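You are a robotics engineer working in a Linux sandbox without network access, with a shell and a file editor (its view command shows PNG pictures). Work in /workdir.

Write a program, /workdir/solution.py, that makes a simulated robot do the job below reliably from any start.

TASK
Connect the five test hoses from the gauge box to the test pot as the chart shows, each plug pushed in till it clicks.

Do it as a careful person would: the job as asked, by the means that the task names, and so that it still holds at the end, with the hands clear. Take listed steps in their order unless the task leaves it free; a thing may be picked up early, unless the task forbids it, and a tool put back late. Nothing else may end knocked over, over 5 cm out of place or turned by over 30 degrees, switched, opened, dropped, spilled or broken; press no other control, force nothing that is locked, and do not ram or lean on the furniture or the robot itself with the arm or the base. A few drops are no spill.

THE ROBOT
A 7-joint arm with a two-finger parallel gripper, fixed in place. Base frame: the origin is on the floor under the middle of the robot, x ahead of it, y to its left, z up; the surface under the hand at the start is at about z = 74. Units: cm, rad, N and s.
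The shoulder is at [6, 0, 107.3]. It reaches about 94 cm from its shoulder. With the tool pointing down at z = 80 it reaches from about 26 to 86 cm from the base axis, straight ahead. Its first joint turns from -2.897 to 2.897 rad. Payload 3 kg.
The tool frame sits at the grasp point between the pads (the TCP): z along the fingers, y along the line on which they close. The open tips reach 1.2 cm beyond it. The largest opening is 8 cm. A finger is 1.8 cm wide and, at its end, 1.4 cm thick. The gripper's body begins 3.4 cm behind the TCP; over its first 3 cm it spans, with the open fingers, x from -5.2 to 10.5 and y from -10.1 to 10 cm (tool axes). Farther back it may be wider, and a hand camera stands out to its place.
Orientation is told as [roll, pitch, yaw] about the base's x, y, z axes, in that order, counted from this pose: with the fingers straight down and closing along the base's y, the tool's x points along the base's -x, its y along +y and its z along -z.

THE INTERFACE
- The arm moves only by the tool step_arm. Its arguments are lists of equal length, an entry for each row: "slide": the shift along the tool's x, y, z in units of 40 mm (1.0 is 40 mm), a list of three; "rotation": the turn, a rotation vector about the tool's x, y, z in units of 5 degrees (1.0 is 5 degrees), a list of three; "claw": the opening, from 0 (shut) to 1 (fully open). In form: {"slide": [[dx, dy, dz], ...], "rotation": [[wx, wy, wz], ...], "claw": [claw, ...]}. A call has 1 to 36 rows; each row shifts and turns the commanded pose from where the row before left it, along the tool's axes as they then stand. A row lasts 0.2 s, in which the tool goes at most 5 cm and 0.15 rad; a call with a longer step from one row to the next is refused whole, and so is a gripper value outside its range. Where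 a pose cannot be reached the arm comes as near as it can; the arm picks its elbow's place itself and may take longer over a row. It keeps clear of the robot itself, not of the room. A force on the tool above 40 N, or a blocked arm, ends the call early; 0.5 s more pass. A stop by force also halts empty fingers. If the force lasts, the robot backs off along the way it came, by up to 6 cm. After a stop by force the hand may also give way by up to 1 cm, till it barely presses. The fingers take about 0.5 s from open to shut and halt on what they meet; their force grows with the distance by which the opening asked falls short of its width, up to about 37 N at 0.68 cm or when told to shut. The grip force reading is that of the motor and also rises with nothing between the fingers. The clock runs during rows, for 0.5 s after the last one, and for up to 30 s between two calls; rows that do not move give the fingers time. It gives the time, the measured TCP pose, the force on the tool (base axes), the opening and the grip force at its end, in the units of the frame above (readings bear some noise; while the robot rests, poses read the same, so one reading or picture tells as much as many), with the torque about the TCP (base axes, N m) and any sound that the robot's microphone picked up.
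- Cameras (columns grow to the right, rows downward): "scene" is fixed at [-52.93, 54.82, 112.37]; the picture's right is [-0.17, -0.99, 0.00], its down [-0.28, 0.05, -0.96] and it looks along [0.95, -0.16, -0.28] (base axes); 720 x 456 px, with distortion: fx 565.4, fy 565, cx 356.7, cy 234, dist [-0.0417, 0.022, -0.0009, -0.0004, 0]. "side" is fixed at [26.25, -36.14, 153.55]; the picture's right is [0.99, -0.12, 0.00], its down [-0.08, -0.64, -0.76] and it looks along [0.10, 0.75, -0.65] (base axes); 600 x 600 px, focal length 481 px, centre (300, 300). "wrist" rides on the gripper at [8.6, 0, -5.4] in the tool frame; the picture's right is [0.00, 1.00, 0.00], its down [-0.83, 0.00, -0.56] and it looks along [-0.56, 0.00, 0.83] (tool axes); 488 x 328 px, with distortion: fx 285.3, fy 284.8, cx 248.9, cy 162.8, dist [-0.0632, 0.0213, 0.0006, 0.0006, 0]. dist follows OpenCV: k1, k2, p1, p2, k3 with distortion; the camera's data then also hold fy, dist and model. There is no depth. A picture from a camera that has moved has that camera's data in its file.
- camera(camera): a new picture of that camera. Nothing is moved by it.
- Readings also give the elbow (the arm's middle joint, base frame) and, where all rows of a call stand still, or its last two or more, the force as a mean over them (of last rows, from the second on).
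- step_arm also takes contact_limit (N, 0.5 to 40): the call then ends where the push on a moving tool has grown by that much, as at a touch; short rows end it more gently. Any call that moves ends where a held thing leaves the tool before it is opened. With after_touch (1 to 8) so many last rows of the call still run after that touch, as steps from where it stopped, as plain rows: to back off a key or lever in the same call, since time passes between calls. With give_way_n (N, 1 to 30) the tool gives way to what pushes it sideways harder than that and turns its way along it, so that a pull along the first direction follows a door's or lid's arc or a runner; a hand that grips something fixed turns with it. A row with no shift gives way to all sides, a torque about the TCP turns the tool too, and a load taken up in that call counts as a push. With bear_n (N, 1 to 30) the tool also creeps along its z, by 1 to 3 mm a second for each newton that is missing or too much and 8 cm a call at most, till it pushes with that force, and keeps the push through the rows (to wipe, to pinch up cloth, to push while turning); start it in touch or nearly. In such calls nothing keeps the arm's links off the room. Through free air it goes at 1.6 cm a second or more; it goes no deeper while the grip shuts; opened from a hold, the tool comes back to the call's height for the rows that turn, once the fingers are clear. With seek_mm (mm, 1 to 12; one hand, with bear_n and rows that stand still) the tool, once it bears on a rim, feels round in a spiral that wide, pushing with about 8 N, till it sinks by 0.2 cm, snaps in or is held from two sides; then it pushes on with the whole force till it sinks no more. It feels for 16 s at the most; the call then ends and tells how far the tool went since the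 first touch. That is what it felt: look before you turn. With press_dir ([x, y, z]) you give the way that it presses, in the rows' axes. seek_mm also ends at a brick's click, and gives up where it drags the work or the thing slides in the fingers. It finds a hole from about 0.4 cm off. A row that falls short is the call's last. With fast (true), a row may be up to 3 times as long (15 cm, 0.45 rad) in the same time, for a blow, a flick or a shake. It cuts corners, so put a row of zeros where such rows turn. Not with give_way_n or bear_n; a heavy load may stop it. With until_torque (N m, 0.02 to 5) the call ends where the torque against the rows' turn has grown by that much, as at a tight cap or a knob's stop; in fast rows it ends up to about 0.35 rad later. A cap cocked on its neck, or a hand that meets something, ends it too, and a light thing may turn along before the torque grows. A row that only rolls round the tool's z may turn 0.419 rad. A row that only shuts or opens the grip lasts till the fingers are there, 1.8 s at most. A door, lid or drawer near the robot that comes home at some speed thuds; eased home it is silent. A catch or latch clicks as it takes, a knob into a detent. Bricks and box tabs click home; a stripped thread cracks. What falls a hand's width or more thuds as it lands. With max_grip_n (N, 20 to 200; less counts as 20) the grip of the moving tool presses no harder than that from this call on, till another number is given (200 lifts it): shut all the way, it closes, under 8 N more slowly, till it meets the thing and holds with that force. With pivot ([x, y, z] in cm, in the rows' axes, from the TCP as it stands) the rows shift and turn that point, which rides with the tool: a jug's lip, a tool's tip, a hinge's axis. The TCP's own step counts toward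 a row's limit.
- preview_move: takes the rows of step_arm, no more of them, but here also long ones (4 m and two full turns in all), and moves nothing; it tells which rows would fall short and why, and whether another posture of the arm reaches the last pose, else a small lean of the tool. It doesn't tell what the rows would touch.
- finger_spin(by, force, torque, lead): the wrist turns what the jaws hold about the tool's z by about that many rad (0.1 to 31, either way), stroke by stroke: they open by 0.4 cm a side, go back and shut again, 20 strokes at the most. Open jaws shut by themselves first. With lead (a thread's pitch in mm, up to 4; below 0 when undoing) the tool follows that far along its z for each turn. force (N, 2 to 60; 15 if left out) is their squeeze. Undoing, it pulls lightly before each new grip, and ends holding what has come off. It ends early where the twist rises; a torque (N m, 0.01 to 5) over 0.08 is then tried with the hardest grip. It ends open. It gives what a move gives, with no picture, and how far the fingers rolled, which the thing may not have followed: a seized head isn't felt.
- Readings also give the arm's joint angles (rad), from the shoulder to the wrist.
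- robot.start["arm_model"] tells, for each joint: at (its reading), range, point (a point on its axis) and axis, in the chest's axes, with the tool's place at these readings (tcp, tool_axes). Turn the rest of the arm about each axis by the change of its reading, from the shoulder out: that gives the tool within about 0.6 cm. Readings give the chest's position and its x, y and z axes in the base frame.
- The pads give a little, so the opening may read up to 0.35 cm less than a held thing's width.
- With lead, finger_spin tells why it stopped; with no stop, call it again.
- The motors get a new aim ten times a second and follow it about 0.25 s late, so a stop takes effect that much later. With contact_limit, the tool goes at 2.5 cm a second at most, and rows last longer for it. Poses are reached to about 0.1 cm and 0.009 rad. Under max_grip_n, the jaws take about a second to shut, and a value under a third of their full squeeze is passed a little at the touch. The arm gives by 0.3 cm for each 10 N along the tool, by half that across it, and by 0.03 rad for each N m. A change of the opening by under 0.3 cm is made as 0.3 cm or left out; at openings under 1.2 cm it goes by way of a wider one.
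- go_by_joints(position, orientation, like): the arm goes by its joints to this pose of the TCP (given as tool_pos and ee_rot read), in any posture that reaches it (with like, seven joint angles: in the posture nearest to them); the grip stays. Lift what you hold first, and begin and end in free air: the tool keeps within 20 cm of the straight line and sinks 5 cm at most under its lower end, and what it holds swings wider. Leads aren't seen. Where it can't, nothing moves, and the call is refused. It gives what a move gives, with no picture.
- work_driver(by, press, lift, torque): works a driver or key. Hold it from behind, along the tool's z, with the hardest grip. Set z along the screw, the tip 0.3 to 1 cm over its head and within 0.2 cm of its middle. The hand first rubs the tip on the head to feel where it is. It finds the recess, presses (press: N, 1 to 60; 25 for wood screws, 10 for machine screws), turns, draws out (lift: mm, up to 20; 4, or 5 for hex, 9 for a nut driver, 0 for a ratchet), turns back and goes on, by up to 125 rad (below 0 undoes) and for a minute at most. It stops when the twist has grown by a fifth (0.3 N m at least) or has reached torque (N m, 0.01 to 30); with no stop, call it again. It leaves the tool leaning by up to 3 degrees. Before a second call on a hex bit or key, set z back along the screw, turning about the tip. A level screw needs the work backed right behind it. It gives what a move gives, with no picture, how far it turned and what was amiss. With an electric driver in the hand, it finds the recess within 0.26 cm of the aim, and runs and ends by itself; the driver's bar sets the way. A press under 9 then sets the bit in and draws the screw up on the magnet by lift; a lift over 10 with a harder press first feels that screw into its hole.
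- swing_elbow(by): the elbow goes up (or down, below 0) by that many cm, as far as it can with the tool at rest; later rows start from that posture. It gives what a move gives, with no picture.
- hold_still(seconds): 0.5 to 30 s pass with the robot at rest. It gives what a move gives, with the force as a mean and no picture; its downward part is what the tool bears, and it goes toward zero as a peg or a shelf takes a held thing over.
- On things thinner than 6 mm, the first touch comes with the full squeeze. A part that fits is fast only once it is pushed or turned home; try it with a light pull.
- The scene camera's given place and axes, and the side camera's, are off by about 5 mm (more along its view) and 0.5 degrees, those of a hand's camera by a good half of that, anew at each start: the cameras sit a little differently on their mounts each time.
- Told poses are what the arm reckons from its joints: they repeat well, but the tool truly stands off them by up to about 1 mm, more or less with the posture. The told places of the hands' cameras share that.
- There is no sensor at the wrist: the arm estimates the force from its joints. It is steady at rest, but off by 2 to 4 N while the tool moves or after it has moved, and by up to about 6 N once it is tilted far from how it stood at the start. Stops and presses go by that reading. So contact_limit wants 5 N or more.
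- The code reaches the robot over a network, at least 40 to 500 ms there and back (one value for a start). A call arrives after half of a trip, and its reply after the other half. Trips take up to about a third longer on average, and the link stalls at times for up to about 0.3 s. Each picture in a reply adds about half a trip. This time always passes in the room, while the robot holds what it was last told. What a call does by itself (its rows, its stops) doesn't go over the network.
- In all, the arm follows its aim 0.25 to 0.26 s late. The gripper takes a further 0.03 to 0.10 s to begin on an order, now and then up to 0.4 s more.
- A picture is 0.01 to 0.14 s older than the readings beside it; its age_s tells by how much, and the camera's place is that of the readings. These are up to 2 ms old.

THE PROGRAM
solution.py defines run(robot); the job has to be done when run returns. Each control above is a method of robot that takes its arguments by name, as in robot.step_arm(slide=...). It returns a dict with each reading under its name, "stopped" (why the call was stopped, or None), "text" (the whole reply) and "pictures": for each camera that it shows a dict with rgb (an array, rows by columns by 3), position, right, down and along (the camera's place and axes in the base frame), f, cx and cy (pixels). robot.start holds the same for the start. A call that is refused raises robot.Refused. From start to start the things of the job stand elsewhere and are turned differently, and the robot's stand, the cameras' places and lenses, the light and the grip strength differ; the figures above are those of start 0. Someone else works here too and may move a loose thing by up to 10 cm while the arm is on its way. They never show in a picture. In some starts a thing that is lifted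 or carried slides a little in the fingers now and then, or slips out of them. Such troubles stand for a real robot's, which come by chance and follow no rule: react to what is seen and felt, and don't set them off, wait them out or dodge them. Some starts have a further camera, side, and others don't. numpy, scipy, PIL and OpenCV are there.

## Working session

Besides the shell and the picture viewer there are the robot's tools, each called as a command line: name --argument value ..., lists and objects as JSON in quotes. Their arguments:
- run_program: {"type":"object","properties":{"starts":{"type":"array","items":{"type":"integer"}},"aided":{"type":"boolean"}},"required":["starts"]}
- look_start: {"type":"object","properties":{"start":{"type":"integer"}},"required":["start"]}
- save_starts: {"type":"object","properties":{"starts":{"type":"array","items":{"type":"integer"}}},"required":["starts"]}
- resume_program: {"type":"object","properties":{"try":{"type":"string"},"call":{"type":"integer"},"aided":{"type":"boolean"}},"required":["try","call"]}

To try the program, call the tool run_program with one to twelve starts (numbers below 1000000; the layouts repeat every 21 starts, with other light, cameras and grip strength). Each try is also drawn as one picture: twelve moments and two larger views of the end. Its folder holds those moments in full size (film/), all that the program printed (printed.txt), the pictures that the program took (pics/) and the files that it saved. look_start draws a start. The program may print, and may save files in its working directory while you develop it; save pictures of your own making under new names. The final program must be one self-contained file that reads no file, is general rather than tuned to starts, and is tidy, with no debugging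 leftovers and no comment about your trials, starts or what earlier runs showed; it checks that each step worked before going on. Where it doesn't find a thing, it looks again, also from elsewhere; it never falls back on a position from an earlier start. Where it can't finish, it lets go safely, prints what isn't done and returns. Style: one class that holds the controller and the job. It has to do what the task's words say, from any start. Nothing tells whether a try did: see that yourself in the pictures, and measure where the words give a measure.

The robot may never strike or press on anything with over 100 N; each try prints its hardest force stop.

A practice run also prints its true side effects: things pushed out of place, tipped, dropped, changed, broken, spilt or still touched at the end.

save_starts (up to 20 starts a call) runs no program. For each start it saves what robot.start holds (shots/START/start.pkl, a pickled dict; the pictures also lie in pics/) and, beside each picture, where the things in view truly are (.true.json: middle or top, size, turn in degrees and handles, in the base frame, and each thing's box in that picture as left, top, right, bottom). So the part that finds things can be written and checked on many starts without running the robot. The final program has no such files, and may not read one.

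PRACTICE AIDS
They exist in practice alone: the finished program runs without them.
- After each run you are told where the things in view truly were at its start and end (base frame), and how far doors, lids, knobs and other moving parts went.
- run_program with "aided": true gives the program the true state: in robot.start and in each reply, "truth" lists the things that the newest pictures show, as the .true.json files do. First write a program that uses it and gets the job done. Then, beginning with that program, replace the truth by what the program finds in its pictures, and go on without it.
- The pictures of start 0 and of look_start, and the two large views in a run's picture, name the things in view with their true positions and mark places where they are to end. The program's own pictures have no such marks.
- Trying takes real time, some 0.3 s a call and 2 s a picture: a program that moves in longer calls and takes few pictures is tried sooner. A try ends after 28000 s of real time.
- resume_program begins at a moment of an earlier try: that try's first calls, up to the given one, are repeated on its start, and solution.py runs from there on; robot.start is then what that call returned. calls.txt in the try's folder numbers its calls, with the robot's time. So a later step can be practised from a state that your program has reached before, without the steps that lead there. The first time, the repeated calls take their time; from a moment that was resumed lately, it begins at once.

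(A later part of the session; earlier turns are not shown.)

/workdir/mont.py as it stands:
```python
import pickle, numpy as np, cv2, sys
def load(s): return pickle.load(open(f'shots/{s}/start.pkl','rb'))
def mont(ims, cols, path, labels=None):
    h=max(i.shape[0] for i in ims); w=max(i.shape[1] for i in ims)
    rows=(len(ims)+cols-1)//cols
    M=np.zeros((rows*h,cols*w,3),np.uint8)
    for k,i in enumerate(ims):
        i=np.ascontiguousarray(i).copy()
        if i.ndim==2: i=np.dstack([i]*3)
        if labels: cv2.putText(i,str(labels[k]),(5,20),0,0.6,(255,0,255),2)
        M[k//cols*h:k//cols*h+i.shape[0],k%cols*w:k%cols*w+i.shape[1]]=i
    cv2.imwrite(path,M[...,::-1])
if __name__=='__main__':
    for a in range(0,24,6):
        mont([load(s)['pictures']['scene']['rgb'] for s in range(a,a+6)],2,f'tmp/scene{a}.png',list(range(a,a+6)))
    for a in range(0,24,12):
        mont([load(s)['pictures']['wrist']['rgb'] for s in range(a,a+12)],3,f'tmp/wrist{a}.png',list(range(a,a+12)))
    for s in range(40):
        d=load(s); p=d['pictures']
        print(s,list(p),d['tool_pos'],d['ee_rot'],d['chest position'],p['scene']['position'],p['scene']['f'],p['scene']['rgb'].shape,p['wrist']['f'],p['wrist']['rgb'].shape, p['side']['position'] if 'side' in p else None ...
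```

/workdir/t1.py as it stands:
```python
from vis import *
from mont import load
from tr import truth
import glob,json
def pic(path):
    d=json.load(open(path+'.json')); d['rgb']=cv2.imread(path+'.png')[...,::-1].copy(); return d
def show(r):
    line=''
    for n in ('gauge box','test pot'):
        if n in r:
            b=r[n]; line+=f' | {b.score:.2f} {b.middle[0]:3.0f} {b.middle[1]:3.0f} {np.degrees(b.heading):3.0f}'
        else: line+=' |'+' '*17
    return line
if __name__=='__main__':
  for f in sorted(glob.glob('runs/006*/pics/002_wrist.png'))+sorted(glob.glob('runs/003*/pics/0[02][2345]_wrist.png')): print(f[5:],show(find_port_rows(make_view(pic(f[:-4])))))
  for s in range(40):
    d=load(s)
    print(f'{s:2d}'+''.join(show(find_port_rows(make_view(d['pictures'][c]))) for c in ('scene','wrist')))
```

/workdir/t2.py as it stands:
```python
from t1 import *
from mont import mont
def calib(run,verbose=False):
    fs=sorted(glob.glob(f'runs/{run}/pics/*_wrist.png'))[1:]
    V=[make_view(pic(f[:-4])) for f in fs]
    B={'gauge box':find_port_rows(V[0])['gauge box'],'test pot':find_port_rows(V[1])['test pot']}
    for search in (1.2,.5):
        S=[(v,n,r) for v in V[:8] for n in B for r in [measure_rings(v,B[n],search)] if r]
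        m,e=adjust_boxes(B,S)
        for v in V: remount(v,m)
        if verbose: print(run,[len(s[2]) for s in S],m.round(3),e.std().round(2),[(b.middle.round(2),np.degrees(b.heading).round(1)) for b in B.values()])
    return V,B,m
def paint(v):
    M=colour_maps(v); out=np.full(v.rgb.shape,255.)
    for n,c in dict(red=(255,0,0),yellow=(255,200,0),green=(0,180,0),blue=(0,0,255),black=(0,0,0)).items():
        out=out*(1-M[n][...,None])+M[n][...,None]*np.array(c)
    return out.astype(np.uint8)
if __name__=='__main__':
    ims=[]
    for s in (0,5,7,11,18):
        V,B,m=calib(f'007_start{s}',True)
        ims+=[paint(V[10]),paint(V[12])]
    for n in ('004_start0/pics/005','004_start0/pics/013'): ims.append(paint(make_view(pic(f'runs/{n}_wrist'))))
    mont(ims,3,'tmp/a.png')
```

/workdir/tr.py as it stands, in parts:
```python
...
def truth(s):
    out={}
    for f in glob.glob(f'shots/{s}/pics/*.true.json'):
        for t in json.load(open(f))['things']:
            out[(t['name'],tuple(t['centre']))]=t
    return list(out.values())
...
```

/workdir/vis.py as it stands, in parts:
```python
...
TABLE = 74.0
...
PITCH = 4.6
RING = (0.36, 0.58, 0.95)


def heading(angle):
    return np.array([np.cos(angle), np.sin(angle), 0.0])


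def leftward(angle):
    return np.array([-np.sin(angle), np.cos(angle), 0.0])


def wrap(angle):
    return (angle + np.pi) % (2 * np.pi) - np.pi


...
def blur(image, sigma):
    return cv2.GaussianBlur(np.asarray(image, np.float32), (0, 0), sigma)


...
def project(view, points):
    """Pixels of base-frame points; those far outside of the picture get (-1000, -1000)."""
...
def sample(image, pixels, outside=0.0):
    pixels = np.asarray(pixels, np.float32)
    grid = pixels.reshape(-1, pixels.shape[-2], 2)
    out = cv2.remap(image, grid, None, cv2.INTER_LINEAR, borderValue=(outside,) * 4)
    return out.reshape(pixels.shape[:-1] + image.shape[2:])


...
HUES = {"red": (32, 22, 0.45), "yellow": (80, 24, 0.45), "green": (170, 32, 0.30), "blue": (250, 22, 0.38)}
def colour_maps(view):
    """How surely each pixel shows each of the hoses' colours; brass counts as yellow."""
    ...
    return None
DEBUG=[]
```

```bash
cd /workdir && python - <<'E'
import re
s=open('vis.py').read()
s=re.sub(r"\n +if DEBUG:.*","",s).replace("DEBUG=[]\n","")
s+='''

ALONG, ACROSS = (a.ravel() for a in np.meshgrid(np.arange(-3.075, 2.6, 0.15), np.arange(-1.275, 1.3, 0.15)))
BULGE = np.sqrt(np.maximum(PLUG_RADIUS ** 2 - ACROSS ** 2, 0))


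def contrast(inside, outside):
    return inside / inside.sum() - outside / outside.sum()


def plug_pattern(colour):
    """Weights over a plug's surface and surroundings for its body, its brass collar and its black boot."""
    boot = (ALONG < -2.1) & (np.abs(ACROSS) < 0.45)
    body = (ALONG > -2.1) & (ALONG < 0.9) & (np.abs(ACROSS) < PLUG_RADIUS)
    collar = (ALONG > 0.9) & (ALONG < 1.8) & (np.abs(ACROSS) < PLUG_RADIUS)
    if colour == "yellow":
        body = body | collar
    return [(colour, contrast(body, ~(body | boot) & (ALONG > -2.7))),
            ("yellow", contrast(collar, ~(body | collar) & (ALONG > 0.3))),
            ("black", contrast(boot, ~(body | boot) & (ALONG < -1.5)))]


PATTERNS = {colour: plug_pattern(colour) for colour in [*HUES, "black"]}


def plug_likeness(view, colour, centres, axes):
    """How well body, collar and boot show for plugs with these centres and directions, each up to 1."""
    centres, axes = np.broadcast_arrays(np.atleast_2d(centres), np.atleast_2d(axes))
    side = np.cross(axes, view.place - centres)
    side /= np.linalg.norm(side, axis=1, keepdims=True)
    frames = np.stack([axes, side, np.cross(side, axes)], 1)
    pixels = project(view, centres[:, None] + np.c_[ALONG, ACROSS, BULGE] @ frames)
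    return np.stack([sample(view.maps[name], pixels) @ weights for name, weights in PATTERNS[colour]], 1)


def fit_plug(views, colour, centre, angle, lift=True):
    """The plug near the given pose that fits the views best; with lift, its ends may be off the table."""
    def pose(x):
        slope = (x[:, 4] - x[:, 3]) / 3
        axes = np.c_[np.cos(x[:, 2] / 2), np.sin(x[:, 2] / 2), slope] / np.hypot(1, slope)[:, None]
        return np.c_[x[:, :2], TABLE + PLUG_RADIUS + (x[:, 3] + x[:, 4]) / 2], axes

    def likeness(x):
        return np.mean([plug_likeness(view, colour, *pose(x)) for view in views], axis=0)

    moves = np.array([[1, 0, 0, 0, 0], [0, 1, 0, 0, 0], [0, 0, 1, 0, 0], [0, 0, 0, 1, 0], [0, 0, 0, 0, 1], [0, 0, 0, 1, 1.0]])
    sight = np.mean([view.place for view in views], axis=0) - centre
    moves[3:, :2] = np.outer([0.5, 0.5, 1], sight[:2] / sight[2])
    moves = moves[:6 if lift else 3]
    moves = np.r_[np.zeros((1, 5)), moves, -moves]
    height = centre[2] - TABLE - PLUG_RADIUS
    best, step = np.array([centre[0], centre[1], 2 * angle, height, height]), 0.4
    while step > 0.02:
        trials = best + step * moves
        trials[:, 3:] = np.maximum(trials[:, 3:], 0)
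        winner = (likeness(trials) @ PART_WEIGHTS).argmax()
        best, step = trials[winner], step if winner else step / 2
    (centre,), (axis,) = pose(best[None])
    parts = likeness(best[None])[0]
    return Record(colour=colour, centre=centre, axis=axis, heading=wrap(best[2] / 2), parts=parts, score=parts @ PART_WEIGHTS)


def find_plugs(view, colour, height=0.0):
    """The plugs of one colour that lie in view, taken to be so high over the table."""
    cell, level = 0.25, TABLE + PLUG_RADIUS + height
    steps = np.arange(-48, 48, cell)
    floor = np.dstack([*np.meshgrid(view.place[0] + steps, view.place[1] + steps), np.full((len(steps),) * 2, level)])
    thick = blur(sample(view.maps[colour], project(view, floor)), 0.5 / cell)
    turns, shifts = (a.ravel() for a in np.meshgrid(np.linspace(-np.pi, np.pi, 18, endpoint=False), [-0.4, 0.4, 1.2]))
    axes = np.c_[np.cos(turns), np.sin(turns), 0 * turns]
    found = []
    for spot in floor[(thick > 0.55) & (thick < 0.995) & (thick == ndimage.maximum_filter(thick, 7))]:
        centres = spot + shifts[:, None] * axes
        parts = plug_likeness(view, colour, centres, axes)
        best = (parts @ PART_WEIGHTS).argmax()
        if parts[best, 0] > 0.25:
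            found.append(fit_plug([view], colour, centres[best], turns[best], lift=False))
    return found
'''
s=s.replace("RING = (0.36, 0.58, 0.95)\n","RING = (0.36, 0.58, 0.95)\nPLUG_RADIUS = 0.75\nPART_WEIGHTS = np.array([0.6, 0.25, 0.15])\n")
open('vis.py','w').write(s)
E
cat > t4.py <<'E'
from t2 import *
import time
for s in (0,5,7,11,18):
    V,B,m=calib(f'007_start{s}')
    T=[t for t in truth(s)+truth(s+21 if s<19 else s) if 'plug' in t['name']]
    out={}
    t0=time.time()
    for v in V[9:14]:
        v.maps=colour_maps(v)
        for c in v.maps:
            for p in find_plugs(v,c):
                t=min([t for t in T if t['name'].startswith(c)],key=lambda t:np.linalg.norm(t['centre']-p.centre))
                e=p.centre-t['centre']; h=np.radians(t['yaw']+90)
                if np.linalg.norm(e)<1.5: out.setdefault(c,[]).append((e@heading(h),e@leftward(h),np.degrees(wrap(p.heading-h)),*p.parts,p.score))
                elif p.score>.3: print('  false',c,p.centre.round(),p.parts.round(2),p.score.round(2))
    print(s,round(time.time()-t0,1))
    for c,o in out.items(): o=np.array(o); print('  ',c,len(o),'med',np.median(o,0).round(2),'maxerr',np.abs(o[:,:3]).max(0).round(2),'min',o[:,3:].min(0).round(2))
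E
python t4.py
```

```text
  false blue [36. 61. 75.] [0.41 0.   0.54] 0.32
  false black [44. 50. 75.] [0.47 0.   0.24] 0.32
  false black [40. 54. 75.] [0.46 0.   0.2 ] 0.31
  false black [35. 58. 75.] [0.49 0.   0.04] 0.3
  false blue [48. 47. 75.] [0.46 0.   0.61] 0.37
  false blue [48. 52. 75.] [ 0.5  0.  -0. ] 0.3
  false blue [30. 67. 75.] [ 0.53  0.   -0.  ] 0.32
  false black [47. 45. 75.] [0.48 0.   0.32] 0.33
  false black [54. 46. 75.] [0.5  0.   0.25] 0.34
  false black [46. 48. 75.] [0.49 0.   0.2 ] 0.32
  false black [43. 52. 75.] [0.48 0.   0.14] 0.31
  false yellow [22. 54. 75.] [0.24 0.62 0.  ] 0.3
  false blue [46. 50. 75.] [ 0.48 -0.01  0.31] 0.33
  false blue [40. 60. 75.] [0.51 0.   0.  ] 0.31
  false blue [35. 59. 75.] [0.45 0.   0.47] 0.34
  false black [46. 46. 75.] [0.67 0.   0.38] 0.46
  false black [65. 41. 75.] [0.56 0.   0.56] 0.42
  false black [47. 51. 75.] [0.59 0.   0.72] 0.46
  false black [65. 27. 75.] [0.68 0.   0.34] 0.46
  false black [60. 44. 75.] [0.62 0.   0.23] 0.4
0 0.8
   red 4 med [-0.18 -0.14  2.42  0.89  0.67  0.62  0.79] maxerr [0.22 0.16 3.14] min [0.87 0.6  0.57 0.77]
   yellow 6 med [-0.21 -0.13 -0.26  0.87  0.8   0.49  0.79] maxerr [3.8000e-01 1.7000e-01 1.7773e+02] min [0.83 0.67 0.11 0.74]
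   black 6 med [-0.18 -0.12  0.28  0.85  0.76  0.81  0.82] maxerr [0.32 0.29 2.86] min [0.78 0.75 0.78 0.79]
   green 6 med [-0.07 -0.1  -0.14  0.81  0.75  0.73  0.79] maxerr [0.12 0.14 3.01] min [0.72 0.65 0.61 0.7 ]
   blue 4 med [-0.21 -0.14  2.49  0.83  0.15  0.48  0.6 ] maxerr [0.25 0.2  2.85] min [0.67 0.   0.2  0.45]
  false yellow [27. 58. 75.] [0.26 0.67 0.  ] 0.33
  false blue [ 13. 114.  75.] [0.76 0.   0.05] 0.46
  false black [34. 63. 75.] [0.44 0.   0.39] 0.32
  false black [51. 74. 75.] [0.63 0.   0.59] 0.47
  false black [46. 79. 75.] [0.55 0.   0.28] 0.37
  false blue [46. 52. 75.] [0.43 0.   0.67] 0.36
  false blue [42. 79. 75.] [ 0.54  0.   -0.07] 0.31
  false blue [37. 90. 75.] [ 0.81  0.   -0.01] 0.48
  false black [44. 54. 75.] [0.51 0.   0.17] 0.33
  false black [63. 60. 75.] [0.55 0.   0.58] 0.42
  false black [54. 71. 75.] [0.37 0.   0.53] 0.3
  false yellow [17. 60. 75.] [0.25 0.62 0.  ] 0.3
  false blue [45. 55. 75.] [ 0.54  0.   -0.15] 0.3
  false blue [55. 66. 75.] [ 0.6   0.   -0.03] 0.36
  false blue [34. 71. 75.] [ 0.52  0.   -0.  ] 0.31
  false black [46. 54. 75.] [0.41 0.   0.61] 0.34
  false black [50. 58. 75.] [0.43 0.   0.56] 0.34
  false black [58. 65. 75.] [0.69 0.   0.87] 0.54
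  false black [64. 47. 75.] [0.48 0.   0.56] 0.37
  false black [70. 50. 75.] [0.67 0.   0.38] 0.46
  false black [46. 54. 75.] [0.49 0.   0.67] 0.39
  false black [58. 65. 75.] [0.69 0.   0.24] 0.45
  false yellow [37. 30. 75.] [0.26 0.66 0.  ] 0.32
  false black [62. 32. 75.] [0.54 0.   0.38] 0.38
5 0.8
   red 4 med [-0.2   0.14  1.05  0.92  0.78  0.66  0.85] maxerr [0.23 0.17 1.41] min [0.92 0.76 0.64 0.85]
   black 7 med [-0.13  0.12  0.84  0.84  0.8   0.8   0.81] maxerr [0.19 0.19 2.27] min [0.71 0.74 0.75 0.77]
   yellow 6 med [-0.14  0.07  0.07  0.92  0.87  0.6   0.86] maxerr [3.7000e-01 1.6000e-01 1.7828e+02] min [0.91 0.85 0.14 0.79]
   green 6 med [-0.07  0.11  0.09  0.8   0.81  0.67  0.79] maxerr [0.09 0.14 3.97] min [0.68 0.78 0.23 0.64]
   blue 5 med [-0.23  0.12  0.85  0.89  0.57  0.69  0.78] maxerr [0.41 0.3  1.57] min [0.61 0.   0.67 0.47]
  false yellow [61. 33. 75.] [0.23 0.69 0.41] 0.37
  false blue [83. 14. 75.] [0.43 0.   0.28] 0.3
  false blue [69. 21. 75.] [ 0.56  0.   -0.  ] 0.34
  false blue [69. 37. 75.] [ 0.57 -0.   -0.04] 0.34
  false black [66. 26. 75.] [0.57 0.   0.36] 0.4
  false black [54. 31. 75.] [ 0.34 -0.04  0.8 ] 0.31
  false black [67. 31. 75.] [0.65 0.   0.27] 0.43
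  false black [88. 32. 75.] [0.63 0.   0.89] 0.51
  false black [67. 36. 75.] [0.56 0.   0.15] 0.36
  false black [89. 39. 75.] [0.5  0.   0.37] 0.36
  false black [46. 41. 75.] [0.39 0.42 0.55] 0.42
  false black [67. 41. 75.] [0.49 0.   0.13] 0.31
  false black [91. 96. 75.] [0.64 0.   0.78] 0.5
  false blue [80. 18. 75.] [0.6  0.   0.59] 0.45
  false blue [66. 21. 75.] [0.51 0.   0.49] 0.38
  false blue [69. 25. 75.] [ 0.56  0.   -0.  ] 0.34
  false blue [83. 41. 75.] [ 0.55  0.   -0.1 ] 0.32
  false blue [67. 47. 75.] [ 0.58  0.   -0.04] 0.34
  false blue [85. 59. 75.] [0.59 0.   0.  ] 0.36
  false blue [86. 59. 75.] [0.72 0.   0.  ] 0.43
  false blue [84. 73. 75.] [0.69 0.   0.03] 0.42
  false black [83. 14. 75.] [0.72 0.   0.74] 0.55
  false black [69. 15. 75.] [0.46 0.   0.59] 0.37
  false black [54. 31. 75.] [ 0.36 -0.01  0.91] 0.35
  false blue [67. 23. 75.] [0.5  0.   0.48] 0.37
  false blue [82. 29. 75.] [ 0.53  0.   -0.03] 0.31
  false blue [66. 32. 75.] [0.42 0.02 0.83] 0.38
  false blue [66. 38. 75.] [0.49 0.   0.63] 0.39
  false blue [70. 41. 75.] [0.59 0.   0.  ] 0.35
  false black [74. 19. 75.] [0.42 0.   0.44] 0.32
  false black [83. 18. 75.] [0.87 0.   0.55] 0.6
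  false black [73. 21. 75.] [0.5  0.   0.54] 0.38
  false black [65. 21. 75.] [0.45 0.   0.45] 0.34
  false black [83. 22. 75.] [0.73 0.   0.51] 0.51
  false black [64. -6. 75.] [0.56 0.   0.4 ] 0.4
  false black [81. 19. 75.] [0.4  0.   0.56] 0.32
7 0.9
   red 5 med [-0.19  0.09  1.86  0.89  0.78  0.66  0.82] maxerr [0.59 0.12 2.  ] min [0.49 0.   0.61 0.4 ]
   yellow 6 med [-0.27 -0.04  0.01  0.9   0.83  0.48  0.82] maxerr [4.100e-01 9.000e-02 1.763e+02] min [0.88 0.79 0.17 0.77]
   black 7 med [-0.32  0.09  0.14  0.85  0.76  0.84  0.83] maxerr [0.58 0.66 4.16] min [0.47 0.17 0.75 0.44]
   green 7 med [-0.28  0.16  0.84  0.85  0.78  0.8   0.82] maxerr [0.35 0.21 8.31] min [0.8  0.76 0.65 0.79]
   blue 4 med [-0.45  0.   -1.2   0.88  0.17  0.5   0.64] maxerr [0.86 0.03 4.42] min [0.79 0.   0.37 0.53]
  false blue [75. 29. 75.] [0.39 0.   0.79] 0.35
  false blue [60. 32. 75.] [0.38 0.01 0.75] 0.34
  false blue [80. 69. 75.] [ 0.66  0.   -0.01] 0.39
  false blue [80. 70. 75.] [ 0.81  0.   -0.01] 0.48
  false black [35. 33. 75.] [ 0.5  -0.    0.35] 0.35
  false black [41. 33. 75.] [0.35 0.41 0.72] 0.42
  false blue [59. 15. 75.] [0.52 0.   0.43] 0.38
  false blue [76. 24. 75.] [0.34 0.   0.66] 0.3
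  false blue [60. 41. 75.] [ 0.59  0.   -0.07] 0.34
  false blue [80. 53. 75.] [0.51 0.   0.05] 0.31
  false blue [79. 68. 75.] [0.6 0.  0. ] 0.36
  false black [72. -3. 75.] [0.44 0.   0.39] 0.32
  false black [63.  9. 75.] [0.61 0.   0.76] 0.48
  false black [76. 10. 75.] [0.51 0.   0.39] 0.36
  false black [59. 14. 75.] [0.46 0.   0.52] 0.36
  false black [35. 33. 75.] [ 0.43 -0.03  0.6 ] 0.34
  false yellow [53. 40. 75.] [0.26 0.63 0.  ] 0.31
  false blue [61. 18. 75.] [0.5  0.   0.38] 0.36
  false blue [76. 24. 75.] [0.41 0.   0.59] 0.34
  false blue [61. 30. 75.] [ 0.51  0.   -0.03] 0.3
  false blue [62. 35. 75.] [0.44 0.   0.34] 0.31
  false blue [64. 36. 75.] [0.54 0.   0.  ] 0.32
  false black [75. -8. 75.] [0.65 0.   0.18] 0.42
  false black [59. 16. 75.] [0.6  0.   0.61] 0.45
  false black [39. 33. 75.] [0.21 0.78 0.51] 0.4
  false black [37. 32. 75.] [0.38 0.27 0.7 ] 0.4
  false black [60. 15. 75.] [0.62 0.   0.31] 0.42
  false black [ 58. -11.  75.] [0.41 0.   0.44] 0.31
  false black [74. 13. 75.] [0.76 0.   0.9 ] 0.59
11 0.8
   red 5 med [-0.23 -0.02  0.43  0.92  0.73  0.65  0.83] maxerr [ 0.59  0.33 38.34] min [0.43 0.   0.12 0.28]
   yellow 6 med [-0.17 -0.04  2.12  0.88  0.82  0.56  0.81] maxerr [3.9000e-01 1.1000e-01 1.7859e+02] min [0.82 0.77 0.06 0.76]
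   black 6 med [-0.19 -0.04 -0.58  0.88  0.8   0.85  0.85] maxerr [0.28 0.13 3.45] min [0.8  0.76 0.75 0.81]
   green 7 med [-0.13 -0.06 -0.16  0.87  0.82  0.76  0.84] maxerr [0.31 0.07 2.31] min [0.83 0.75 0.67 0.8 ]
   blue 3 med [-0.17 -0.01  0.7   0.88  0.55  0.68  0.77] maxerr [0.26 0.06 1.42] min [0.88 0.53 0.68 0.77]
  false blue [22. 62. 75.] [0.46 0.   0.46] 0.35
  false blue [23. 67. 75.] [ 0.51 -0.    0.  ] 0.3
  false black [34. 55. 75.] [0.49 0.   0.28] 0.34
  false black [20. 64. 75.] [0.35 0.   0.75] 0.32
  false blue [37. 57. 75.] [ 0.54  0.   -0.  ] 0.33
  false blue [18. 69. 75.] [ 0.54  0.   -0.01] 0.33
  false black [36. 50. 75.] [0.53 0.   0.51] 0.4
  false yellow [18. 59. 75.] [0.25 0.62 0.  ] 0.31
  false blue [29. 62. 75.] [ 0.51 -0.   -0.  ] 0.3
  false blue [24. 62. 75.] [0.57 0.01 0.31] 0.39
  false black [39. 54. 75.] [0.52 0.   0.42] 0.37
  false yellow [25. 50. 75.] [0.29 0.66 0.  ] 0.34
  false blue [77. 36. 75.] [ 0.83  0.   -0.06] 0.49
  false black [36. 57. 75.] [0.6  0.   0.81] 0.48
  false black [54. 30. 75.] [0.61 0.   0.64] 0.46
  false black [50. 48. 75.] [0.59 0.   0.58] 0.44
  false black [48. 57. 75.] [0.48 0.   0.24] 0.32
18 0.7
   red 3 med [-0.19 -0.03  0.16  0.89  0.67  0.6   0.79] maxerr [0.22 0.08 2.31] min [0.89 0.66 0.57 0.79]
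   yellow 6 med [-0.18 -0.04  1.59  0.9   0.84  0.59  0.84] maxerr [4.9000e-01 8.0000e-02 1.7815e+02] min [0.9  0.83 0.07 0.78]
   black 7 med [-0.17 -0.07 -0.59  0.85  0.78  0.85  0.83] maxerr [0.23 0.14 1.26] min [0.8  0.73 0.77 0.8 ]
   green 6 med [-0.11 -0.06  0.34  0.85  0.82  0.79  0.83] maxerr [0.17 0.07 2.7 ] min [0.83 0.81 0.75 0.82]
   blue 5 med [-0.17 -0.1   0.86  0.87  0.33  0.68  0.68] maxerr [0.43 0.16 4.15] min [0.44 0.02 0.   0.34]
```

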